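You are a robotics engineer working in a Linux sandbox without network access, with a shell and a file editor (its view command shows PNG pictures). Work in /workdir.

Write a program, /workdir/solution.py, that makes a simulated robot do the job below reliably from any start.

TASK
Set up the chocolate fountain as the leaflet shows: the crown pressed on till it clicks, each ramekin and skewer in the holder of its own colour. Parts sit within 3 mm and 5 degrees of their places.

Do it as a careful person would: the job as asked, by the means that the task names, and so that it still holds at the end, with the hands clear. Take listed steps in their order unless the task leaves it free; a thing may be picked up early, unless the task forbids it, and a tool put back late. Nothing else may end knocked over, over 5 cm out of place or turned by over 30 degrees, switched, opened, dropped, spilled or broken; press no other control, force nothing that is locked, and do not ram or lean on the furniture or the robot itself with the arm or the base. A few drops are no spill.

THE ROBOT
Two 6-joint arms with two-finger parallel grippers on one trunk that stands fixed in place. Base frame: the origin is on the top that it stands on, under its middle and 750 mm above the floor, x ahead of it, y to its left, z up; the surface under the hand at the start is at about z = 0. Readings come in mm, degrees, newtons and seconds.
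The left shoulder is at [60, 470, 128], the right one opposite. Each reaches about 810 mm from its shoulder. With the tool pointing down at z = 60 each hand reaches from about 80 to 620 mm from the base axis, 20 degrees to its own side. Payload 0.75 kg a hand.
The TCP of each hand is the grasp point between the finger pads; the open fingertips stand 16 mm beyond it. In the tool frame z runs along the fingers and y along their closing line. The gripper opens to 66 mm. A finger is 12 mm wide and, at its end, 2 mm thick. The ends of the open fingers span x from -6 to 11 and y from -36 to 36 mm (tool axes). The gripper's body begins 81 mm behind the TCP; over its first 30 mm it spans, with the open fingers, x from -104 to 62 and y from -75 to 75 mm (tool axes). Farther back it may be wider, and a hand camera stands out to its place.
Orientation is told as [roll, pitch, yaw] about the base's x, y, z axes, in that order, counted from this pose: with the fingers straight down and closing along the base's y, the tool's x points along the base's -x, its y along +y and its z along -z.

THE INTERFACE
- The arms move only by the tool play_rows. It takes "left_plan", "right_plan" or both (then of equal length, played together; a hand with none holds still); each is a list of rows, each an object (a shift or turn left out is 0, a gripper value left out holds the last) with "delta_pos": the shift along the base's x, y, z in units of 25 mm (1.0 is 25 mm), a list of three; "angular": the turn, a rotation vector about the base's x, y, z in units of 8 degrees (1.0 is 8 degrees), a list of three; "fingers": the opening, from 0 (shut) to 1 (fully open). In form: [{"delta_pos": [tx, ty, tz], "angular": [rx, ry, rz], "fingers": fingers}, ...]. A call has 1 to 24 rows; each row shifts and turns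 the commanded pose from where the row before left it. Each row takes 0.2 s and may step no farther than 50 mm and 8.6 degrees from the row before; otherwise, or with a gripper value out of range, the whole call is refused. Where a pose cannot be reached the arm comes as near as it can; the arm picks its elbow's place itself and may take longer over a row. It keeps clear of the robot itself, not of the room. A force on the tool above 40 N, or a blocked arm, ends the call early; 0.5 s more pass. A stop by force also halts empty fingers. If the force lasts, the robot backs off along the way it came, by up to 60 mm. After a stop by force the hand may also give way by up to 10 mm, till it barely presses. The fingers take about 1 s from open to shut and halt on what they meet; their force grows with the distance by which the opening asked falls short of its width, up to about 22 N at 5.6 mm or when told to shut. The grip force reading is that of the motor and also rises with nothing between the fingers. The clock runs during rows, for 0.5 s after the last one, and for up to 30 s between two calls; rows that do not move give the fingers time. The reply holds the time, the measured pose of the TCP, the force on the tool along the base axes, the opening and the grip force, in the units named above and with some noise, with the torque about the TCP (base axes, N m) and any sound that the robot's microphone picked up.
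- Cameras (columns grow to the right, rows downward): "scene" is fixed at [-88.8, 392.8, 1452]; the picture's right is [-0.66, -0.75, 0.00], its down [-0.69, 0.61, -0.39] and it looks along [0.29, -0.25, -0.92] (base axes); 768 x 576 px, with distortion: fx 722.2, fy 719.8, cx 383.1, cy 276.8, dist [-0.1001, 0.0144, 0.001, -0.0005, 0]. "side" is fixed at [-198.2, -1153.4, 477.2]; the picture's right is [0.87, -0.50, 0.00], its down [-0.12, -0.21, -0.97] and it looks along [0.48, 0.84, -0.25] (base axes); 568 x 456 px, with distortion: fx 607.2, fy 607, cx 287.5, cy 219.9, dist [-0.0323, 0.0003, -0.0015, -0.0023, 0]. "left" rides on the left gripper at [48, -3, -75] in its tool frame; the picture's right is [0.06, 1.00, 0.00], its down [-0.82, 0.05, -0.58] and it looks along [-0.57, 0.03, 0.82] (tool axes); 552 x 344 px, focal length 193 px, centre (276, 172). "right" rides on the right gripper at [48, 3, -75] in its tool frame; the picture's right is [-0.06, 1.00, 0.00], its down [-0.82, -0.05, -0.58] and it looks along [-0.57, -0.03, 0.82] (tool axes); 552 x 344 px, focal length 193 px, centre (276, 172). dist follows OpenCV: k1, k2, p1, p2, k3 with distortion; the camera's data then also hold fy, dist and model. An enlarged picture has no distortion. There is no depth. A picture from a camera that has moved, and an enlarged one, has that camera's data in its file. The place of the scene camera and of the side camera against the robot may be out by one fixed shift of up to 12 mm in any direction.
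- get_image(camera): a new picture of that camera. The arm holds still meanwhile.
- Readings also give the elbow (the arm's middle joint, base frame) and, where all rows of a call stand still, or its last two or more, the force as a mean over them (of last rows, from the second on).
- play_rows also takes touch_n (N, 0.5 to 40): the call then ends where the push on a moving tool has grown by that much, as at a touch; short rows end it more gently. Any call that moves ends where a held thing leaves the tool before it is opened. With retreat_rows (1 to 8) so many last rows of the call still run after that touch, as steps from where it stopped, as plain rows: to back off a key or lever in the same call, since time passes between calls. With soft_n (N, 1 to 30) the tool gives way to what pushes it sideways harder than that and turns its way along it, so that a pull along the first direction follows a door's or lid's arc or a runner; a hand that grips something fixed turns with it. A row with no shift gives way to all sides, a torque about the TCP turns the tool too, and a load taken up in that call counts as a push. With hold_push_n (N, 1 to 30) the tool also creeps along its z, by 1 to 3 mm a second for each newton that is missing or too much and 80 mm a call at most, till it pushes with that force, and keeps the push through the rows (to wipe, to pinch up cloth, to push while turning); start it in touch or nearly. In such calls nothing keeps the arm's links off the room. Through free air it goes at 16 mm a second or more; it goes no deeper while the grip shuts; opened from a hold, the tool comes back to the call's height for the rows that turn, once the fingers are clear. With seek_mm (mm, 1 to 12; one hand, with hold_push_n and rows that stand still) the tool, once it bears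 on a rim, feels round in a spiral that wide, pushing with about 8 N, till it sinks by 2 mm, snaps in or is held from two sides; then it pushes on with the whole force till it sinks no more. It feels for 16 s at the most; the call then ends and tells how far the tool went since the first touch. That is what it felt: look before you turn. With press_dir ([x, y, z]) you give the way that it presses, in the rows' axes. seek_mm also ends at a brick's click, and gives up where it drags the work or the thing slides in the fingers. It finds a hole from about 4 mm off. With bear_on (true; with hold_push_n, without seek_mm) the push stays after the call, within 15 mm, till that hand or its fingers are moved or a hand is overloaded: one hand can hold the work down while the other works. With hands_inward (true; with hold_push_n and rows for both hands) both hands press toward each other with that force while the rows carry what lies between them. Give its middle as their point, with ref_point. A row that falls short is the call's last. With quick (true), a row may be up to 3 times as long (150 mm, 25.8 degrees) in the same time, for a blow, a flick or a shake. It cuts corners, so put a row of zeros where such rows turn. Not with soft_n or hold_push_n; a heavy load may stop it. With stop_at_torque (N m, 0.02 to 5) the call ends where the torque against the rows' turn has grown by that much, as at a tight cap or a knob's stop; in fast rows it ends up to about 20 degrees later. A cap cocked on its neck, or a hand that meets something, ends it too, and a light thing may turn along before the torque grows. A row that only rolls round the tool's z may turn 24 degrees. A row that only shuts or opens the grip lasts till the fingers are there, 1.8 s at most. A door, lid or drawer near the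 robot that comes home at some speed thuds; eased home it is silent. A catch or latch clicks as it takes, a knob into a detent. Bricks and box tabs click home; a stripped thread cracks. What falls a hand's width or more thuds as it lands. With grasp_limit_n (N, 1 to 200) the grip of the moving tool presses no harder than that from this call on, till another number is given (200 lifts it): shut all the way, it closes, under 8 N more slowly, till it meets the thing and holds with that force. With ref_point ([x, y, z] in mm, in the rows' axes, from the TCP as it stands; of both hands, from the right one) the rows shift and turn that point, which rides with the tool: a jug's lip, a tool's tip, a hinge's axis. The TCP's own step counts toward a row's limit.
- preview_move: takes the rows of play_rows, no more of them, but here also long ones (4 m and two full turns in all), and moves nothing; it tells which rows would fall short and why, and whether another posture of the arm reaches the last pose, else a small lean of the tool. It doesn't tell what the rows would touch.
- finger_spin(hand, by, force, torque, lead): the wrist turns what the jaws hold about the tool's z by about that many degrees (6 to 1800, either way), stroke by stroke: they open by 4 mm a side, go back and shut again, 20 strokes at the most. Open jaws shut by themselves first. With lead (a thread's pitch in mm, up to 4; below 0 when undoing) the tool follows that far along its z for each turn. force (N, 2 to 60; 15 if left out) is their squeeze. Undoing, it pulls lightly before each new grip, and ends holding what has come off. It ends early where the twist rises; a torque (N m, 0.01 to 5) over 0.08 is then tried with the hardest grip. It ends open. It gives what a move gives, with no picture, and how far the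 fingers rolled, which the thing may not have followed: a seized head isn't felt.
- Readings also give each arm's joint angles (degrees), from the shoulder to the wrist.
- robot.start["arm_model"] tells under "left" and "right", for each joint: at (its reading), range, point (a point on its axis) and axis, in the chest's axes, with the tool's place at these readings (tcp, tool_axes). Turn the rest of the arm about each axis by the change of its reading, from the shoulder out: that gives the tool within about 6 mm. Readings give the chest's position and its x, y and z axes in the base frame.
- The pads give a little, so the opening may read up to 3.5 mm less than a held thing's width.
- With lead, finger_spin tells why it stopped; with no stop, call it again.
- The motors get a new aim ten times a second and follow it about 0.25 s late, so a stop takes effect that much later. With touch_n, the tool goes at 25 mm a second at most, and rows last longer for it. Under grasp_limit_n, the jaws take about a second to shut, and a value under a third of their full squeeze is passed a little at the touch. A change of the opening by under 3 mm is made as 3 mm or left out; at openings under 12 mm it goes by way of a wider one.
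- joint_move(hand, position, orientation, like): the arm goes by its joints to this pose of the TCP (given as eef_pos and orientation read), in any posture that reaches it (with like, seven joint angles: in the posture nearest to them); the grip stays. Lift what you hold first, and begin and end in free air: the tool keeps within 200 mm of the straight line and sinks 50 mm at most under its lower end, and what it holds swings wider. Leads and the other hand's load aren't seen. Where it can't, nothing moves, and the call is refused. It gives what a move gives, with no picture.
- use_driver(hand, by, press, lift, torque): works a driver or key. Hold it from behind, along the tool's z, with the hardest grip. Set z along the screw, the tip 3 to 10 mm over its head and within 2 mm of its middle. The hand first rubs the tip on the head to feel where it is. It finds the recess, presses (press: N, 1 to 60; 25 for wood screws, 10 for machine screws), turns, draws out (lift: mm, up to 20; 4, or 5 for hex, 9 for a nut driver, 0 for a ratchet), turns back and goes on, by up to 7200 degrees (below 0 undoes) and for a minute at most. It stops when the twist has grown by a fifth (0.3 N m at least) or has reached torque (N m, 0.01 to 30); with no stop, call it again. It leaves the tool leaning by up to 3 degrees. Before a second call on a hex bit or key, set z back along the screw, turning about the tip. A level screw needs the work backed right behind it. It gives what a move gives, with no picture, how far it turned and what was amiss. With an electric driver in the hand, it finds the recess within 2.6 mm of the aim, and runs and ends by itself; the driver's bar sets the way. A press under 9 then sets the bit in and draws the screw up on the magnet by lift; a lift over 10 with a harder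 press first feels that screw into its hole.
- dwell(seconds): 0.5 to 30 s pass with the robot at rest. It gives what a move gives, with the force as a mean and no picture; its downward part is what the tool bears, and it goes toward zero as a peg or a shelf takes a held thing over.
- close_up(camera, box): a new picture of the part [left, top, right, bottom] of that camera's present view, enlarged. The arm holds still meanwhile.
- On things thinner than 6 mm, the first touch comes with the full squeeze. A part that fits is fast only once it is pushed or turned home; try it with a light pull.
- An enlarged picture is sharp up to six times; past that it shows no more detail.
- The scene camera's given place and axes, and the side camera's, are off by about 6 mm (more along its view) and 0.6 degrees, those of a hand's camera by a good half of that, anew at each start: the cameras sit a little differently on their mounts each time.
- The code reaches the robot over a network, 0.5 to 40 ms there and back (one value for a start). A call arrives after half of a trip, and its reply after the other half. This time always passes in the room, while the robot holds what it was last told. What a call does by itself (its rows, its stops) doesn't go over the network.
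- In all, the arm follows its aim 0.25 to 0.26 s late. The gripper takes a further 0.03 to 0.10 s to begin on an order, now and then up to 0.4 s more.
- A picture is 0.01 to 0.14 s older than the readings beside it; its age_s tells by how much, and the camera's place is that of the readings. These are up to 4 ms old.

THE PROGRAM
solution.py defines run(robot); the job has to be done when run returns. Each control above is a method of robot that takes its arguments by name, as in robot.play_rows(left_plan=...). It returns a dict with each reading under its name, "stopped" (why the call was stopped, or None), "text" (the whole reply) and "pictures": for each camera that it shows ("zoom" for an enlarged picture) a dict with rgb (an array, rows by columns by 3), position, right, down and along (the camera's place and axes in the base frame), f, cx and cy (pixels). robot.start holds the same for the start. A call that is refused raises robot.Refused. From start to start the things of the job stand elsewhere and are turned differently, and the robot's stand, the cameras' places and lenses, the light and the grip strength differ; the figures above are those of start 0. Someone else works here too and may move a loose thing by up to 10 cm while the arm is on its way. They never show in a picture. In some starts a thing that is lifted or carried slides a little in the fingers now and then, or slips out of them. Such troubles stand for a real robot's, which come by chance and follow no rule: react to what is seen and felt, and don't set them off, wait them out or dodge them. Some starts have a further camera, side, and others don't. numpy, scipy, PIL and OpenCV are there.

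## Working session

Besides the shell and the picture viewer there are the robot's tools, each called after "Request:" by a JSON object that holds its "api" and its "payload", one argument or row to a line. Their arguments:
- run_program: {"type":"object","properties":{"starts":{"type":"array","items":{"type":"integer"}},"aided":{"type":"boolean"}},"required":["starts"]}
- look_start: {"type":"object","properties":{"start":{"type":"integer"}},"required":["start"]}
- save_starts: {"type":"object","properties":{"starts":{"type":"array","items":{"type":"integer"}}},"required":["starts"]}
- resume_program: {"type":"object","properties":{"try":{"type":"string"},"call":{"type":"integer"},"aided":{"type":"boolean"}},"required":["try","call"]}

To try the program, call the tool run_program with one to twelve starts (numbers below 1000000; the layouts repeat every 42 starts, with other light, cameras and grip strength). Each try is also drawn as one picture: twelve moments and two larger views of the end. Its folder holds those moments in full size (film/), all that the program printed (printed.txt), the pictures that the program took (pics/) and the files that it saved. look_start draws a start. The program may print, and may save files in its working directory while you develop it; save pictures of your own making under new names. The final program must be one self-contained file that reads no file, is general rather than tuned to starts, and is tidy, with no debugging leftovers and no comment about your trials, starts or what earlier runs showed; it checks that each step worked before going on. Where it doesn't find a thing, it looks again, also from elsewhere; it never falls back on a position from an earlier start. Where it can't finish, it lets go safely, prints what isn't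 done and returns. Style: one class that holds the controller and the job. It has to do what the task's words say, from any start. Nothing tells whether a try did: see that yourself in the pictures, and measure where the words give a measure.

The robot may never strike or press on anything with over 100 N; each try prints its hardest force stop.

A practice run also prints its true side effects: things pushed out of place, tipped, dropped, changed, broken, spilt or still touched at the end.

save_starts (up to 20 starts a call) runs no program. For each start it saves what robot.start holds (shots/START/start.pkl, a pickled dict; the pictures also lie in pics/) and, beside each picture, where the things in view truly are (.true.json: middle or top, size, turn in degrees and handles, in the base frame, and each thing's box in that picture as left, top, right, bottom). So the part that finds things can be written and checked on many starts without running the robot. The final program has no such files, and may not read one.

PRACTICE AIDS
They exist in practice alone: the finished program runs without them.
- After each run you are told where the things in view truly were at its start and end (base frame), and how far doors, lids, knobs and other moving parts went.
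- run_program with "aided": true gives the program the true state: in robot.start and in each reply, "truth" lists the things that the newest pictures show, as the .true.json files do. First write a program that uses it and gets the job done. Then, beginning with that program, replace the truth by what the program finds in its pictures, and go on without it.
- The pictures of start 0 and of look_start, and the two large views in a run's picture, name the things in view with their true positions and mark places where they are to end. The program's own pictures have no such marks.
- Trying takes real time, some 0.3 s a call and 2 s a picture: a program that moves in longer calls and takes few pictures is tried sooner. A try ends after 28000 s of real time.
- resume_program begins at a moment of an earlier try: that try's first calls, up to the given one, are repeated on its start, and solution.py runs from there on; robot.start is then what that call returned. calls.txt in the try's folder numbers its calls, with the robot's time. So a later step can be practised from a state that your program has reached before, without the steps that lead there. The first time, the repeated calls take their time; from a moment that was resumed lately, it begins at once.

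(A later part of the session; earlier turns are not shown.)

View /workdir/dev/a.png

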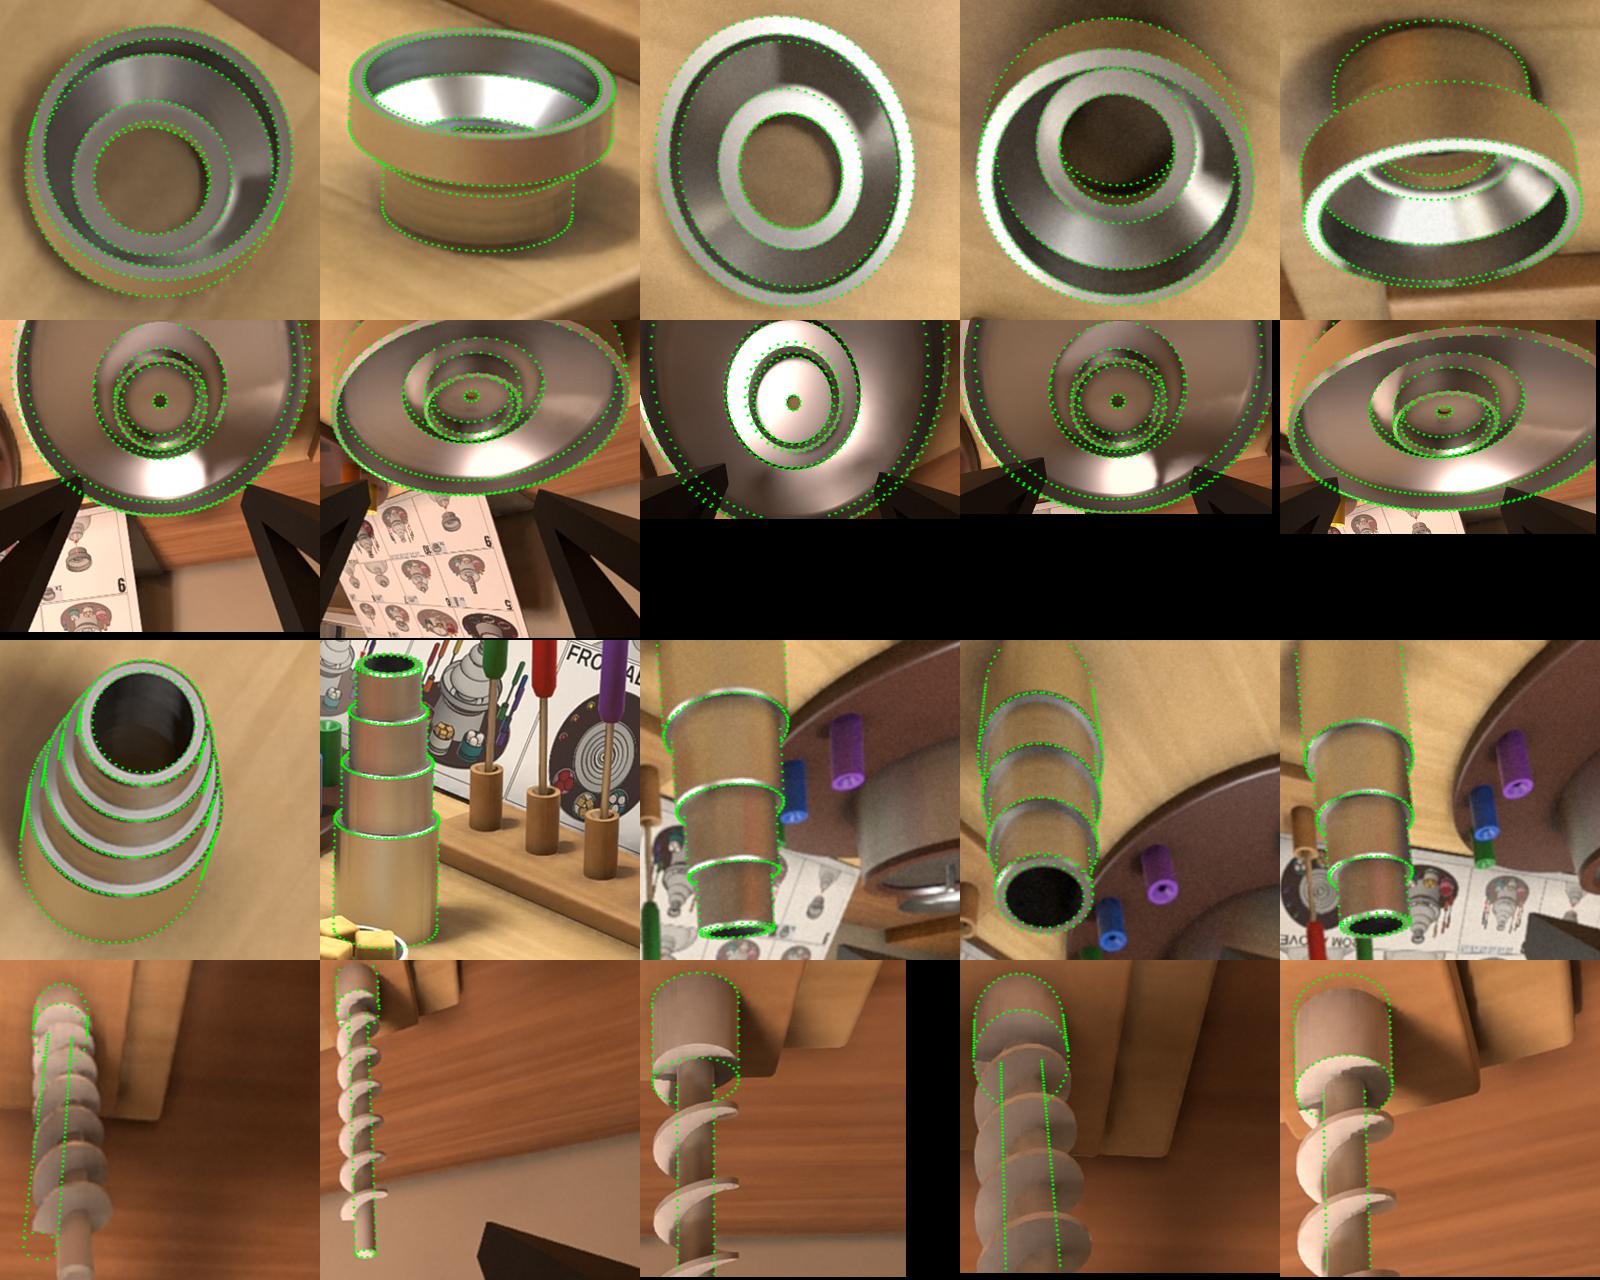

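```bash
cd /workdir; ls; ls dev runs; wc -l dev/*.py; cat dev/lib.py dev/common.py
```

```text
dev
pics
runs
shots
solution.py
start0
dev:
__pycache__
a.png
b.png
bundle.py
calib.pkl
common.py
lib.py
m0.png
m1.png
models0.py
mont.py
t1.py
t2.py
t3.py
t4.py
t5.py
t6.py
t7.py
vis.py

runs:
004_start5
005_start5
006_start4
007_start11
007_start20
007_start8
008_start12
008_start8
   48 dev/bundle.py
    9 dev/common.py
   80 dev/lib.py
   21 dev/models0.py
   10 dev/mont.py
   13 dev/t1.py
   17 dev/t2.py
   25 dev/t3.py
   30 dev/t4.py
   26 dev/t5.py
    8 dev/t6.py
   34 dev/t7.py
  182 dev/vis.py
  503 total
import numpy as np, pickle, math
from scipy.spatial.transform import Rotation as Rot
np.set_printoptions(precision=2, suppress=True, linewidth=160)
DOWN=np.diag([-1.,1.,-1.])
SH={'left':np.array([60.,470.,128.]),'right':np.array([60.,-470.,128.])}
SG={'left':np.array([-1,1,1,-1,1,-1.]),'right':np.ones(6)}
LO=np.radians([-175,-104,2,-175,-105,-175]); HI=np.radians([175,70,178,175,126,175])
def rv(v): return Rot.from_rotvec(v).as_matrix()
def vr(R): return Rot.from_matrix(R).as_rotvec()
def Rz(a): c,s=math.cos(a),math.sin(a); return np.array([[c,-s,0],[s,c,0],[0,0,1.]])
def Ry(a): c,s=math.cos(a),math.sin(a); return np.array([[c,0,s],[0,1.,0],[-s,0,c]])
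def pose(R,p): T=np.eye(4); T[:3,:3]=R; T[:3,3]=p; return T
def tool(az,tilt,roll=0): return Rz(np.radians(az))@Ry(-np.radians(tilt))@DOWN@Rz(np.radians(roll))
def frames(side,q):
    p=SH[side].copy(); R=np.eye(3); out=[]
    for i,(f,d) in enumerate(((Rz,(0,0,0)),(Ry,(59.55,0,300)),(Ry,(0,0,200)),(Rz,(0,0,100)),(Ry,(0,0,104.7)),(Rz,(0,0,95.05)))):
        out.append((p.copy(),R[:,2 if f is Rz else 1].copy()))
        R=R@f(q[i]); p=p+R@np.array(d,float)
    return pose(R,p),out
def fk(side,q): return frames(side,q)[0]
def ik(side,T,flip=False):
    w=T[:3,3]-199.75*T[:3,2]-SH[side]
    q1=math.atan2(w[1],w[0]); r=math.hypot(w[0],w[1]); L1=math.hypot(59.55,300); L2=300; D=math.hypot(r,w[2]); a0=math.atan2(59.55,300)
    c=(D*D-L1*L1-L2*L2)/(2*L1*L2)
    if abs(c)>1: return None
    e=math.acos(c); q3=e+a0
    q2=math.atan2(r,w[2])-math.atan2(L2*math.sin(e),L1+L2*math.cos(e))-a0
    M=(Rz(q1)@Ry(q2+q3)).T@T[:3,:3]
    s=-1 if flip else 1
    q5=s*math.acos(np.clip(M[2,2],-1,1)); q4=math.atan2(s*M[1,2],s*M[0,2]); q6=math.atan2(s*M[2,1],-s*M[2,0])
    return np.array([q1,q2,q3,q4,q5,q6])
def readpose(r,side):
    return pose(Rot.from_euler('xyz',r[side+'_orientation'],degrees=True).as_matrix()@DOWN,r[side+'_eef_pos'])
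def readq(r,side): return np.radians(np.array(r[side+'_joint angles'])[[0,1,3,4,5,6]])*SG[side]
class Rig:
    def __init__(s,robot):
        s.robot=robot; s.r=robot.start; s.cmd={k:readpose(s.r,k) for k in SH}; s.log=[]; s.n=0
    def rows(s,side,Ts,fingers=None):
        rows=[];A=s.cmd[side]
        for B in Ts:
            row={'delta_pos':((B[:3,3]-A[:3,3])/25).tolist(),'angular':(np.degrees(vr(B[:3,:3]@A[:3,:3].T))/8).tolist()}
            if fingers is not None: row['fingers']=fingers
            rows.append(row); A=B
        return rows
    def play(s,side,Ts,fingers=None,**kw):
        for i in range(0,len(Ts),24):
            s.r=s.robot.play_rows(**{side+'_plan':s.rows(side,Ts[i:i+24],fingers)},**kw); s.n+=1
            s.cmd[side]=Ts[i:i+24][-1]
            if s.r['stopped']: print('STOP',s.r['stopped']); s.cmd[side]=readpose(s.r,side); break
        return s.r
    def line(s,A,B,step=35,turn=7):
        w=vr(B[:3,:3]@A[:3,:3].T); d=B[:3,3]-A[:3,3]
        n=max(1,int(np.ceil(max(np.linalg.norm(d)/step,np.degrees(np.linalg.norm(w))/turn))))
        return [pose(rv(w*k/n)@A[:3,:3],A[:3,3]+d*k/n) for k in range(1,n+1)]
    def go(s,side,*Ts,step=35,hold=1,**kw):
        A=s.cmd[side]; L=[]
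        for B in Ts: L+=s.line(A,B,step); A=B
        return s.play(side,L+[A]*hold,**kw)
    def grip(s,side,mm,**kw):
        s.r=s.robot.play_rows(**{side+'_plan':[{'fingers':mm/66}]},**kw); s.n+=1; return s.r
    def pic(s,cam,box=None,tag=''):
        if box is None: p=s.robot.get_image(camera=cam)['pictures'][cam]
        else: p=s.robot.close_up(camera=cam,box=[float(b) for b in box])['pictures']['zoom']
        s.n+=1
        s.log.append(dict(n=s.n,cam=cam,box=box,tag=tag,pic=p,r={k:v for k,v in s.r.items() if k not in('pictures','text')},cmd={k:v.copy() for k,v in s.cmd.items()}))
        return p
    def save(s): pickle.dump(s.log,open('log.pkl','wb'))
def proj(p,X):
    d=np.asarray(X,float)-p['position']; x=d@p['right']; y=d@p['down']; z=d@p['along']
    x,y=x/z,y/z
    if p.get('dist') is not None:
        k1,k2,p1,p2,k3=p['dist']; r2=x*x+y*y; g=1+k1*r2+k2*r2*r2+k3*r2**3
        x,y=x*g+2*p1*x*y+p2*(r2+2*x*x),y*g+p1*(r2+2*y*y)+2*p2*x*y
    return np.stack([p['cx']+p['f']*x,p['cy']+p.get('fy',p['f'])*y],-1),z
def boxfor(p,X,rad,maxzoom=6):
    (u,v),z=proj(p,X); H,W=p['rgb'].shape[:2]
    if z<=0 or not(0<u<W and 0<v<H): return None
    h=min(H/2,max(p['f']*rad/z,H/2/maxzoom)); w=h*W/H
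    u=np.clip(u,w,W-w); v=np.clip(v,h,H-h)
    return [u-w,v-h,u+w,v+h]
import pickle,json,glob,os
import numpy as np
def load(s): return pickle.load(open(f'/workdir/shots/{s}/start.pkl','rb'))
def truth(s):
    T={}
    for f in glob.glob(f'/workdir/shots/{s}/pics/*.true.json'):
        for t in json.load(open(f))['things']:
            T[(t['name'],tuple(t['centre']))]=t
    return [T[k] for k in sorted(T)]
```

```bash
cd /workdir; cat dev/vis.py dev/models0.py dev/bundle.py dev/t7.py
```

```text
import numpy as np, cv2, math
from lib import rv, vr, pose, Rz, Ry

def inv(T):
    return pose(T[:3,:3].T, -T[:3,:3].T@T[:3,3])
def apply(T,X): return X@T[:3,:3].T+T[:3,3]
def twist(d,c):
    R=rv(d[3:]); return pose(R,c-R@c+d[:3])

class Lathe:
    """Turned solid. profile rows: r, z, weight of the circle's edge, weight of the outline of the wall that follows."""
    def __init__(s, profile, at=(0,0,0), name=''):
        s.P=np.array(profile,float); s.at=np.array(at,float); s.name=name
    def edges(s, eye, gap):
        e=eye-s.at; P=s.P; X=[];M=[];W=[];I=[]
        rho=math.hypot(e[0],e[1]); a0=math.atan2(e[1],e[0])
        for i,(r,z,wc,ws) in enumerate(P):
            if wc>0:
                n=int(np.clip(2*np.pi*r/gap,10,150)); a=(np.arange(n)+0.37*i)*2*np.pi/n
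                c,sn=np.cos(a),np.sin(a)
                x=np.stack([r*c,r*sn,np.full(n,z)],1)
                m=np.cross(x-e,np.stack([-sn,c,0*c],1))
                X.append(x);M.append(m);W.append(np.full(n,wc));I.append(np.tile([i,i,0.],(n,1)))
            if ws>0 and i+1<len(P):
                dr,dz=P[i+1,:2]-P[i,:2]
                if abs(dz)<1e-6: continue
                k=(r-dr/dz*(z-e[2]))/max(rho,1e-6)
                if abs(k)>=1: continue
                n=max(1,int(math.hypot(dr,dz)/gap+.5)); t=(np.arange(n)+.5)/n
                for a in (a0+math.acos(k),a0-math.acos(k)):
                    c,sn=math.cos(a),math.sin(a)
                    X.append(np.stack([(r+t*dr)*c,(r+t*dr)*sn,z+t*dz],1)); M.append(np.tile([dz*c,dz*sn,-dr],(n,1))); W.append(np.full(n,ws)); I.append(np.stack([0*t+i,0*t+i+1,t],1))
        if not X: return np.zeros((0,3)),np.zeros((0,3)),np.zeros(0),np.zeros((0,3))
        return np.concatenate(X)+s.at,np.concatenate(M),np.concatenate(W),np.concatenate(I)
    def hides(s, eye, X, skip=1.0):
        e=eye-s.at; X=X-s.at; D=e-X; L=np.linalg.norm(D,axis=1); D=D/L[:,None]
        P=s.P; c=np.array([0,0,(P[:,1].min()+P[:,1].max())/2]); rad=np.hypot(P[:,0],P[:,1]-c[2]).max()
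        t=np.clip(((c-X)*D).sum(1),0,L); near=np.linalg.norm(X+t[:,None]*D-c,axis=1)<rad
        out=np.zeros(len(X),bool)
        if not near.any(): return out
        X=X[near];D=D[near];L=L[near][:,None]
        r0,z0=P[:-1,0],P[:-1,1]; dr,dz=np.diff(P[:,0]),np.diff(P[:,1]); dz=np.where(abs(dz)<1e-2,1e-2,dz)
        k=dr/dz; u=r0+k*(X[:,2:]-z0); v=k*D[:,2:]
        a=(D[:,:2]**2).sum(1)[:,None]-v*v; b=(X[:,:2]*D[:,:2]).sum(1)[:,None]-u*v; cc=(X[:,:2]**2).sum(1)[:,None]-u*u
        disc=b*b-a*cc; q=np.sqrt(np.maximum(disc,0)); a=np.where(abs(a)<1e-9,1e-9,a); hit=np.zeros(len(X),bool)
        for sg in (-1,1):
            t=(-b+sg*q)/a; f=(X[:,2:]+t*D[:,2:]-z0)/dz
            hit|=((disc>1e-6)&(t>skip)&(t<L)&(f>=0)&(f<=1)).any(1)
        out[near]=hit; return out

class View:
    def __init__(s,pic,T=None):
        s.rgb=pic['rgb']; s.f=pic['f']; s.c=np.array([pic['cx'],pic['cy']])-0.5
        R=np.stack([pic['right'],pic['down'],pic['along']],1); U,_,V=np.linalg.svd(R)
        s.T=pose(U@V,pic['position']) if T is None else T
        s.img=s.rgb.astype(np.float32); s.level=cv2.GaussianBlur(s.img.mean(2),(0,0),6)+25; s._maps={}; s._sm={}
        s.size=np.array(s.rgb.shape[1::-1])
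    def smooth(s,sig):
        if sig not in s._sm: s._sm[sig]=cv2.GaussianBlur(s.img,(0,0),sig)
        return s._sm[sig]
    def pix(s,Xc): return Xc[...,:2]/np.maximum(Xc[...,2:],1)*s.f+s.c
    def ridges(s):
        if 'r' not in s._maps:
            g=s.smooth(1.2); gx=cv2.Sobel(g,cv2.CV_32F,1,0)/8; gy=cv2.Sobel(g,cv2.CV_32F,0,1)/8
            def dot(a,b): 
                am,bm=a.mean(2),b.mean(2); return am*bm+4*((a*b).mean(2)-am*bm)
            a,b,c=(cv2.GaussianBlur(x,(0,0),0.8) for x in (dot(gx,gx),dot(gx,gy),dot(gy,gy)))
            mag=np.sqrt(np.hypot(a-c,2*b))/s.level; ang=0.5*np.arctan2(2*b,a-c)
            y,x=np.indices(mag.shape,np.float32); cs,sn=np.cos(ang),np.sin(ang)
            peak=(mag>=cv2.remap(mag,x+cs,y+sn,1))&(mag>=cv2.remap(mag,x-cs,y-sn,1))
            floor=max(4*np.median(mag),0.008)
            s._maps['r']=(peak*(mag**2/(mag**2+floor**2))).astype(np.float32),ang,floor
        return s._maps['r']
    def maps(s,spread):
        if spread not in s._maps:
            w,ang,_=s.ridges(); out=np.zeros((12,)+w.shape,np.float32); k=cv2.getStructuringElement(cv2.MORPH_ELLIPSE,(2*spread+1,)*2)
            for b in range(12):
                d=abs((ang-b*np.pi/12+np.pi/2)%np.pi-np.pi/2)
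                m=cv2.GaussianBlur(cv2.dilate(w*np.clip(1.6-d/0.2,0,1),k),(0,0),0.7*spread)
                out[b]=m
            out-=0.6*cv2.blur(out.transpose(1,2,0),(31,31)).transpose(2,0,1)
            s._maps[spread]=out
        return s._maps[spread]

def samples(view, bodies, others=(), gap=7):
    """bodies: list of (solids, T).  Gives camera-frame points, plane normals, weights, ids."""
    X=[];M=[];W=[];I=[]; Ci=inv(view.T)
    for bi,(solids,T) in enumerate(bodies):
        A=Ci@T; eye=inv(A)[:3,3]
        for si,so in enumerate(solids):
            x,m,w,ids=so.edges(eye,gap*np.linalg.norm(eye-so.at-[0,0,so.P[:,1].mean()])/view.f)
            X.append(apply(A,x));M.append(m@A[:3,:3].T);W.append(w);I.append(np.c_[np.full(len(w),bi),np.full(len(w),si),ids])
    X,M,W,I=map(np.concatenate,(X,M,W,I))
    u=view.pix(X); ok=(X[:,2]>15)&(u>3).all(1)&(u<view.size-4).all(1)
    X,M,W,I=X[ok],M[ok],W[ok],I[ok]; ok=np.ones(len(X),bool)
    for solids,T in list(bodies)+list(others):
        B=inv(Ci@T); Y=apply(B,X)
        for so in solids: ok&=~so.hides(B[:3,3],Y)
    if getattr(view,'mask',None) is not None:
        u=view.pix(X).astype(int); ok&=~view.mask[u[:,1],u[:,0]]
    X,M,W,I=X[ok],M[ok],W[ok],I[ok]
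    return X,M/np.linalg.norm(M[:,:2],axis=1)[:,None],W,I

def s_level(view,u): return view.level[u[:,1].astype(int),u[:,0].astype(int)]
def profile(view,X,M,reach):
    u=view.pix(X); n=M[:,:2]; t=np.stack([-n[:,1],n[:,0]],1); d=np.arange(-reach-1,reach+1.01,0.5)
    g=view.smooth(0.8); p=0
    for k in (-2,0,2):
        q=(u+k*t)[:,None]+d[None,:,None]*n[:,None]; q=q.astype(np.float32)
        p=p+cv2.remap(g,q[...,0],q[...,1],cv2.INTER_LINEAR,borderMode=cv2.BORDER_REPLICATE)/3
    gr=p[:,2:]-p[:,:-2]; m=gr.mean(2); mag=np.sqrt(m*m+4*np.maximum((gr*gr).mean(2)-m*m,0))/s_level(view,u)[:,None]
    a,b,c=mag[:,:-2],mag[:,1:-1],mag[:,2:]; peak=(b>a)&(b>=c); floor=view.ridges()[2]
    pos=d[2:-2]+0.25*(a-c)/np.minimum(a-2*b+c,-1e-9)*peak
    st=peak*b*b/(b*b+floor*floor)
    k=np.argsort(-st,1)[:,:5]
    return np.take_along_axis(pos,k,1),np.take_along_axis(st,k,1)

def jac(view,X,M,centre):
    """pixels along the normal per world twist of the body about centre"""
    R=view.T[:3,:3]; m=(M*(view.f/X[:,2:]))@R.T
    return np.c_[m,np.cross(apply(view.T,X)-centre,m)]

def match(pos,st,pred,sig):
    g=st*np.exp(-0.5*((pos-pred[:,None])/sig)**2); tot=g.sum(1)
    return (g*pos).sum(1)/np.maximum(tot,1e-9), tot/(tot+0.25), g.max(1)

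def search(view,bodies,centre,cov,others=(),spreads=(6,3,2),n=3000,keep=4,gap=12):
    X,M,W,_=samples(view,bodies,others,gap)
    if len(X)<10: return [np.zeros(6)]
    rng=np.random.default_rng(0)
    if len(X)>250: k=rng.choice(len(X),250,replace=False); X,M,W=X[k],M[k],W[k]
    b=np.round(np.arctan2(M[:,1],M[:,0])*12/np.pi).astype(int)%12
    Y=(apply(view.T,X)-centre).astype(np.float32); Ci=inv(view.T); Lc=np.linalg.cholesky(cov+1e-12*np.eye(6))
    J=jac(view,X,M,centre)@Lc; H=J.T@J/len(X); ev,V=np.linalg.eigh(H)
    def score(Z,spread):
        D=Z@Lc.T; R=(Ci[:3,:3]@rv(D[:,3:])).astype(np.float32); t=apply(Ci,centre+D[:,:3]).astype(np.float32)
        u=np.rint(view.pix(Y@R.transpose(0,2,1)+t[:,None])).astype(np.int32)
        ok=(u>=0).all(2)&(u<view.size).all(2); u=u*ok[...,None]
        return (view.maps(spread)[b,u[...,1],u[...,0]]*ok)@W/W.sum()-0.004*(Z*Z).sum(1)
    def best(Z,sc,k,dist):
        out=[];E=Z@V*np.sqrt(np.maximum(ev,0)); sc=sc.copy()
        for _ in range(k):
            i=sc.argmax()
            if sc[i]==-np.inf: break
            out.append(i); sc[np.linalg.norm(E-E[i],axis=1)<dist]=-np.inf
        return Z[out]
    wide=np.sqrt(np.maximum(ev,1e-9))
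    Z=rng.normal(size=(n,6))*np.where(wide>spreads[0],1.1,0.5)@V.T; Z[0]=0
    Z=best(Z,score(Z,spreads[0]),24,spreads[0])
    for sp in spreads:
        for it in range(3):
            step=np.minimum(sp*0.7**it/wide,0.5); C=Z[:,None]+rng.normal(size=(len(Z),40,6))*step@V.T; C[:,0]=Z
            sc=score(C.reshape(-1,6),sp).reshape(len(Z),-1); Z=C[np.arange(len(Z)),sc.argmax(1)]
        Z=best(Z,sc.max(1),max(keep,len(Z)//2),sp*0.5)
    return list(Z[:keep]@Lc.T)

def refine(views,bodies,centre,cov,d0=None,others=(),sigs=(3,2,1.2,0.8)):
    d=np.zeros(6) if d0 is None else d0.copy(); P=np.linalg.inv(cov+1e-12*np.eye(6))
    for rnd in (sigs[:2],sigs[2:]):
        G=twist(d,centre); B=[(so,G@T) for so,T in bodies]; data=[]
        for v in views:
            X,M,W,_=samples(v,B,others)
            if len(X): data.append((jac(v,X,M,centre+d[:3]),W)+profile(v,X,M,int(2.5*rnd[0]+2)))
        if not data: return d,0.,cov,0
        J,W,pos,st=(np.concatenate(x) for x in zip(*data)); e=np.zeros(6)
        for sig in np.repeat(rnd,4):
            z,w,top=match(pos,st,J@e,sig); ww=W*w/(sig*sig)*0.3
            H=J.T@(J*ww[:,None])+P; e=np.linalg.solve(H,J.T@(ww*z)-P@d)
        d=np.r_[d[:3]+e[:3],vr(rv(e[3:])@rv(d[3:]))]
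    top=match(pos,st,J@e,1.0)[2]
    return d,float(top@W/W.sum()),np.linalg.inv(H),len(W)

def fit(view,bodies,centre,cov,others=(),**kw):
    res=[refine([view],bodies,centre,cov,d,others) for d in search(view,bodies,centre,cov,others,**kw)]
    P=np.linalg.inv(cov+1e-12*np.eye(6))
    return max(res,key=lambda r:r[1]-0.003*r[0]@P@r[0])

def draw(view,bodies,others=(),scale=1,gap=5):
    im=cv2.resize(view.rgb,None,fx=scale,fy=scale,interpolation=cv2.INTER_CUBIC)
    X,M,W,I=samples(view,bodies,others,gap)
    for u in (view.pix(X)+.5)*scale-.5: cv2.circle(im,tuple(np.rint(u*16).astype(int).tolist()),10,(0,255,0),-1,cv2.LINE_AA,4)
    return im
from vis import *
def polar(r,a,z=0): return (r*math.cos(math.radians(a)),r*math.sin(math.radians(a)),z)
PROF=dict(
plate=[(0,0,0,0),(138,0,1,1),(138,10.5,.5,0),(136,12,0,0),(63,12,1,1),(57,66,1,1),(57,72,1,0),(48.5,72,1,0),(45.6,69,0,0),(45.6,68,1,0),(3,68,0,1),(3,83,0,0),(2,84,1,0),(0,84,0,0)],
ring=[(27,12,1,1),(27,18,1,0),(25.5,18,0,0),(23.3,15,.5,0),(23.3,12,1,0)],
tube=[(7.8,12,1,1),(7.8,42,1,0),(5.5,42,.5,0),(2.6,38,1,0),(2.6,12,0,0)],
basin=[(0,0,0,0),(44.5,0,1,1),(44.5,12,0,1),(76,28,1,1),(76,40,1,0),(74,40,1,0),(74,29,.5,0),(42,14,1,0),(42,2,1,0),(29,2,1,1),(29,16,1,0),(27,16,1,0),(24.7,12,1,0),(24.7,2,1,0),(4.3,2,1,0),(4.3,0,0,0)],
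auger=[(0,0,0,0),(9.5,0,1,1),(9.5,20,1,0),(4,20,0,1),(4,141,0,0),(3.5,142,1,0),(0,142,0,0)],
tower=[(0,0,0,0),(24,0,1,1),(24,51,1,0),(23,52,1,0),(21,52,0,1),(21,83,1,0),(20,84,1,0),(18,84,0,1),(18,105,1,0),(17,106,1,0),(15,106,0,1),(15,129,1,0),(14,130,1,0),(12,130,1,0),(12,0,0,0)],
large=[(22,12,0,0),(55,0,0,0),(57,0,1,1),(54,5,0,1),(48,10,0,1),(38,15,0,1),(25,18,1,1),(25,29,1,0),(21.6,29,1,0),(21.6,12,1,0)],
medium=[(19,10,0,0),(43,0,0,0),(45,0,1,1),(43,4,0,1),(38,9,0,1),(31,13,0,1),(22,15,1,1),(22,26,1,0),(18.6,26,1,0),(18.6,10,1,0)],
small=[(16,8,0,0),(32,0,0,0),(34,0,1,1),(32.5,4,0,1),(29,8,0,1),(24,11,0,1),(19,13,1,1),(19,24,1,0),(15.6,24,1,0),(15.6,10,1,0)],
ramekin=[(0,0,0,0),(22,0,1,1),(23,1,0,1),(23,9,0,1),(27,14,1,1),(27,35,1,0),(25,35,1,0),(25,30,0,0),(0,30,0,0)],
crown=[(15,9,0,0),(15,0,1,0),(18.5,0,1,1),(18.5,11,1,1),(25,17,1,1),(25,27,1,0),(23,27,1,0),(23,20,1,0),(15,13,1,0),(10.5,13,1,0),(10.5,9,1,0),(15,9,0,0)],
skewer=[(0,0,0,1),(2,4,0,1),(2,78,0,1),(6,81,1,1),(6,125,0,1),(4,128,0,0),(0,128,0,0)],
)
PAR=dict(ring_r=105.6,tube_r=121,ring_a=[135,180,225],tube_a=[85,65,45,-45,-65,-85])
def build(PROF,PAR):
    M={k:[Lathe(v,name=k)] for k,v in PROF.items()}
    M['base']=M['plate']+[Lathe(PROF['ring'],polar(PAR['ring_r'],a),'ring') for a in PAR['ring_a']]+[Lathe(PROF['tube'],polar(PAR['tube_r'],a),'tube') for a in PAR['tube_a']]
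    return M
from models0 import *; from mont import *
def ties(P):
    P=np.array(P,float); idx=-np.ones((len(P),2),int); n=0
    for c in (0,1):
        for i in range(len(P)):
            if c==0 and P[i,0]==0: continue
            if i and P[i,c]==P[i-1,c] and idx[i-1,c]>=0: idx[i,c]=idx[i-1,c]
            else: idx[i,c]=n; n+=1
    return idx,n
def adjust(PROF,PAR,obs,names,fixed,sigs=(3,3,2,2,1.5,1.5,1,1,.8,.8),verbose=True,prior=1.5):
    """obs: list of [view, bodyname, T, others]; names: profiles that are free; fixed: {name:[(vertex,col)]}"""
    off={};n=0;IDX={}
    for k in names: IDX[k],m=ties(PROF[k]); off[k]=n; n+=m
    n+=2
    PROF={k:np.array(v,float) for k,v in PROF.items()}; PAR=dict(PAR); tot=np.zeros(n)
    for sig in sigs:
        M=build(PROF,PAR); H=np.eye(n)/prior**2; g=-tot/prior**2; keep=[]; scs=[]
        for k in names:
            for vi,c in fixed.get(k,[]): j=off[k]+IDX[k][vi,c]; H[j,j]+=1e9
        for o in obs:
            v,bn,T,oth=o; X,Mn,W,I=samples(v,[(M[bn],T)],oth,gap=5)
            c=T[:3,3]; J=jac(v,X,Mn,c); pos,st=profile(v,X,Mn,int(2.5*sig+2)); z,w,top=match(pos,st,np.zeros(len(X)),sig); w=w*W/sig**2
            scs.append(match(pos,st,np.zeros(len(X)),1.0)[2]@W/W.sum())
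            Y=apply(inv(T)@v.T,X); m=J[:,:3]@T[:3,:3]; S=np.zeros((len(X),n))
            for si,so in enumerate(M[bn]):
                sel=np.where(I[:,1]==si)[0]
                if so.name not in names or not len(sel): continue
                y=Y[sel]-so.at; rad=y[:,:2]/np.maximum(np.linalg.norm(y[:,:2],axis=1),1e-6)[:,None]
                dr=(rad*m[sel,:2]).sum(1); dz=m[sel,2]
                for vi,wt in ((I[sel,2].astype(int),1-I[sel,4]),(I[sel,3].astype(int),I[sel,4])):
                    for col,dd in ((0,dr),(1,dz)):
                        j=IDX[so.name][vi,col]; ok=j>=0; np.add.at(S,(sel[ok],off[so.name]+j[ok]),(wt*dd)[ok])
                if so.name in('ring','tube'): S[sel,n-2+(so.name=='tube')]=m[sel,:2]@so.at[:2]/np.linalg.norm(so.at[:2])
            A=J.T@(J*w[:,None])+np.diag([1/400]*3+[1/0.05**2]*3); B=J.T@(S*w[:,None]); a=J.T@(w*z); Ai=np.linalg.inv(A)
            H+=S.T@(S*w[:,None])-B.T@Ai@B; g+=S.T@(w*z)-B.T@Ai@a; keep.append((Ai,B,a,c))
        e=np.linalg.solve(H,g); tot+=e
        for o,(Ai,B,a,c) in zip(obs,keep): o[2]=twist(Ai@(a-B@e),c)@o[2]
        for k in names: PROF[k][:,:2]+=np.where(IDX[k]>=0,e[off[k]+IDX[k]],0)
        PAR['ring_r']+=e[-2]; PAR['tube_r']+=e[-1]
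    sd=np.sqrt(np.diag(np.linalg.inv(H)))
    if verbose:
        print('scores',np.round(scs,2))
        for k in names: print(k,' '.join('(%.1f%s,%.1f%s)'%(p[0],'?' if i[0]>=0 and sd[off[k]+i[0]]>.3 else '',p[1],'?' if sd[off[k]+i[1]]>.3 else '') for p,i in zip(PROF[k],IDX[k])))
        print(PAR['ring_r'],PAR['tube_r'])
    return PROF,PAR
def crop(v,bodies,size=380,others=(),pad=12):
    X=samples(v,bodies)[0]; u=v.pix(X); lo=u.min(0)-pad; hi=u.max(0)+pad; s=size/max(hi-lo)
    im=draw(v,bodies,others,scale=s,gap=7/s); lo=np.maximum(lo*s,0).astype(int); return im[lo[1]:lo[1]+size,lo[0]:lo[0]+size]
from bundle import *
import sys
M=build(PROF,PAR)
LOGS=[pickle.load(open(f'../runs/008_start{s}/log.pkl','rb')) for s in (8,12)]
NAMES=dict(basin=('fountain basin',['basin','socket']),auger=('auger',['auger','hub']),tower=('fountain tower',['tower']),large=('large tier',['large']),medium=('medium tier',['medium']),small=('small tier',['small']),ramekin=('sponge ramekin',['ramekin','straw']),crown=('',['crown']),skewer=('',['skewer']),base=('fountain base',['red','pink','teal','top']))
FIX=dict(basin=[(3,0),(4,1)],auger=[(1,1),(5,1)],tower=[(1,0),(1,1)],large=[(2,0),(7,1)],medium=[(2,0),(7,1)],small=[(2,0),(7,1)],ramekin=[(4,0),(1,1)],crown=[(4,0),(1,1)],skewer=[(3,0),(6,1)])
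def collect(k):
    obs=[]
    for li,L in enumerate(LOGS):
        T={t['name']:t for t in L[0]['truth']}; B=np.array(T['fountain base']['centre'])*[1,1,0]
        for l in L:
            if l['tag'] not in NAMES[k][1]: continue
            R=np.eye(3); hand=l['cam'] in('left','right')
            if k=='crown':
                if li==0: p=[361,-372,24]; R=Rot.from_rotvec([np.pi/2,0,0]).as_matrix()
                else: p=B+[13,-376,12]
            elif k=='skewer': p=B+[106,-333,24]
            else:
                t=T['strawberry ramekin' if l['tag']=='straw' else NAMES[k][0]]; p=t['centre'][:2]+[t['foot_top_z'][0]]
                if t['tilt']>3 or (li==0 and l['tag']=='ramekin' and hand): continue
            X=pose(R,p); v=View(l['pic']); c=X[:3,3]+X[:3,2]*M[k][0].P[:,1].mean()
            cov=np.diag([9,9,5]+[0.04 if hand else 0.1 if k=='crown' and li==0 else 0.01]*3)**2
            d,sc,C,n=fit(v,[(M[k],X)],c,cov,spreads=(10,6,3,2),n=8000)
            v._maps={'r':(0,0,v.ridges()[2])}
            obs.append([v,k,twist(d,c)@X,(),sc,l['cam']])
    return obs
from scipy.spatial.transform import Rotation as Rot
if __name__=='__main__':
  ims=[]
  for k in sys.argv[1:]:
    obs=collect(k); print(k,[(o[5][:2],round(o[4],2)) for o in obs]); obs=[o[:4] for o in obs if o[4]>0.22]
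    P,Q=adjust(PROF,PAR,obs,[k] if k!='base' else ['plate','ring','tube'],{k:FIX[k]} if k!='base' else {'plate':[(1,0),(1,1),(4,1)]},sigs=(4,4,3,3,2,2,1.5,1.5,1,1,.8,.8))
    Mk=build(P,Q)[k]; ims+=[crop(o[0],[(Mk,o[2])],size=320) for o in obs[-5:]]; ims+=[ims[0]*0]*(-len(ims)%5)
  montage(ims,5,'a.png')
```

View /workdir/start0/pics/000_scene.png

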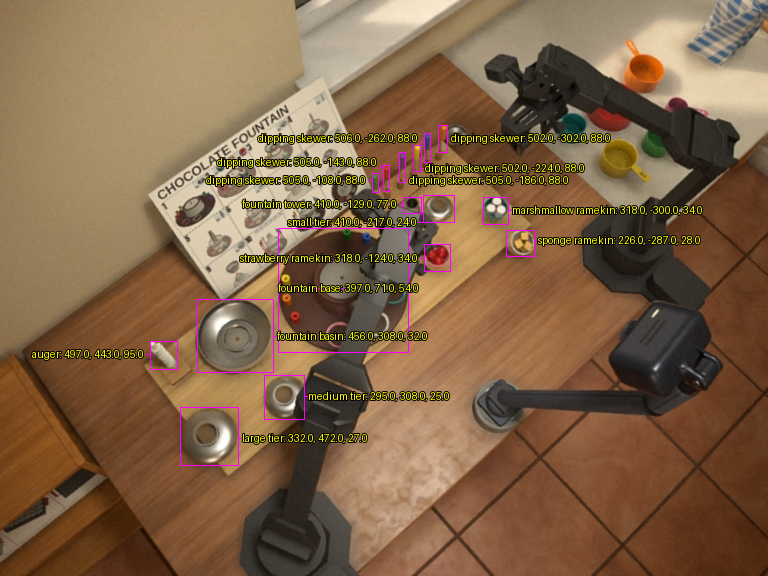

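```bash
cd /workdir/dev; cat mont.py; cat ../solution.py; time python t7.py large medium small
```

```text
import sys,pickle,numpy as np,cv2
def montage(ims,cols,name,labels=None,scale=1):
    h=max(i.shape[0] for i in ims); w=max(i.shape[1] for i in ims); rows=-(-len(ims)//cols)
    M=np.zeros((h*rows,w*cols,3),np.uint8)
    for k,i in enumerate(ims):
        i=np.ascontiguousarray(i).copy()
        if labels: cv2.putText(i,str(labels[k]),(5,18),0,0.55,(0,255,255),1,cv2.LINE_AA)
        M[k//cols*h:k//cols*h+i.shape[0],k%cols*w:k%cols*w+i.shape[1]]=i
    if scale!=1: M=cv2.resize(M,None,fx=scale,fy=scale,interpolation=cv2.INTER_AREA)
    cv2.imwrite(name,M[...,::-1])
import sys; sys.path.insert(0,'/workdir/dev')
from lib import *
def run(robot):
    g=Rig(robot)
    T={t['name']:np.array(t['centre']) for t in robot.start['truth']}
    B=T['fountain base']*[1,1,0]; g.log.append(dict(truth=robot.start['truth'],cam='',tag='truth'))
    park={'left':pose(tool(20,0),[300,560,320]),'right':pose(tool(-20,0),[300,-560,320])}
    for s in park:
        A=g.cmd[s].copy(); A[2,3]=320; g.go(s,A,park[s])
    def pol(r,a,z): return B+[r*np.cos(np.radians(a)),r*np.sin(np.radians(a)),z]
    eight=B[0]<360
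    O=dict(basin=(T['fountain basin'],85,'left'),socket=(T['fountain basin']-[0,0,8],48,'left'),auger=(T['auger'],85,'left'),hub=(T['auger']-[0,0,55],28,'left'),large=(T['large tier'],65,'left'),medium=(T['medium tier'],52,'left'),
       red=(pol(121,85,42),26,'left'),pink=(pol(105,135,27),38,'left'),top=(B+[0,0,82],66,'left'),
       tower=(T['fountain tower'],78,'right'),small=(T['small tier'],42,'right'),crown=(np.array([361,-384,22.]) if eight else B+[13,-376,24],36,'right'),
       ramekin=(T['sponge ramekin'],40,'right'),straw=(T['strawberry ramekin'],40,'right'),teal=(pol(105,225,27),38,'right'),skewer=(B+[106,-333,100],70,'right'))
    for cam in ('scene','side'):
        p=g.pic(cam)
        for k,(c,r,s) in O.items():
            b=boxfor(p,c,r+10)
            if b: g.pic(cam,b,k)
    for k,(c,r,s) in O.items():
        az=np.degrees(np.arctan2(*(c-SH[s])[1::-1]))
        for tilt,da in ((-10,0),(20,15),(45,-10)):
            tall=k in('auger','tower','skewer','hub')
            if tall and tilt<0: tilt=55; da=10
            R=tool(az+da,tilt); X=pose(R,c-R@[22,0,125 if tall else 95 if k in('basin','red','pink','teal','top') else 80]); q=ik(s,X)
            if q is None or (q<LO+.1).any() or (q>HI-.1).any() or q[4]<.1: print('skip',k,tilt); continue
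            A=g.cmd[s].copy(); A[2,3]=max(A[2,3],230); Y=X.copy(); Y[2,3]=max(X[2,3],230)
            if tilt<0 or tilt==55: g.go(s,A,Y,X,hold=2)
            else: g.go(s,X,hold=2)
            p=g.pic(s,tag=k+'_full'); b=boxfor(p,c,r+14)
            if b: g.pic(s,b,k)
        if k in('top','skewer'):
            A=g.cmd[s].copy(); A[2,3]=300; g.go(s,A,park[s])
    for s in park:
        for w in (66,50,30,12,0):
            g.grip(s,w); g.pic(s,tag='fingers'); g.pic(s,[176,90,376,215],'tips')
    p=g.pic('side')
    for az,roll in((0,0),(0,90)):
        g.go('right',pose(tool(40,0,roll),[300,-250,260]),hold=2); g.grip('right',66 if roll else 20)
        g.pic('side',boxfor(p,[300,-250,370],160),'hand'); 
    g.save()
large [('sc', 0.6), ('si', 0.64), ('le', 0.55), ('sc', 0.74), ('si', 0.53), ('le', 0.63), ('le', 0.51), ('le', 0.58)]
scores [0.84 0.87 0.74 0.91 0.71 0.8  0.77 0.84]
large (22.0?,12.0?) (55.0?,-0.1) (57.0,-0.1) (55.9,5.6?) (50.0?,11.9?) (38.0?,15.0?) (24.6,19.0) (24.6,29.0) (21.4,29.0) (21.4,15.8)
105.6 121.0
medium [('sc', 0.45), ('si', 0.56), ('sc', 0.78), ('si', 0.59), ('le', 0.58), ('le', 0.61), ('le', 0.61)]
scores [0.56 0.77 0.89 0.74 0.67 0.83 0.87]
medium (19.0?,10.0?) (43.0?,-0.1) (45.0,-0.1) (44.4,4.7?) (39.3?,10.2?) (31.0?,13.0?) (21.6,16.0) (21.6,26.0) (18.4,26.0) (18.4,12.9)
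105.6 121.0
small [('sc', 0.73), ('si', 0.36), ('ri', 0.65), ('ri', 0.55), ('ri', 0.55), ('sc', 0.7), ('si', 0.69), ('ri', 0.54), ('ri', 0.65), ('ri', 0.58)]
scores [0.86 0.42 0.8  0.76 0.79 0.89 0.88 0.69 0.78 0.77]
small (16.0?,8.0?) (32.0?,-0.1) (34.0,-0.1) (33.5,4.2?) (30.4?,9.0?) (24.1?,11.2?) (18.6,14.0) (18.6,24.0) (15.4,24.0) (15.4,10.8)
105.6 121.0
real	0m12.836s
user	0m15.062s
sys	0m0.539s
```

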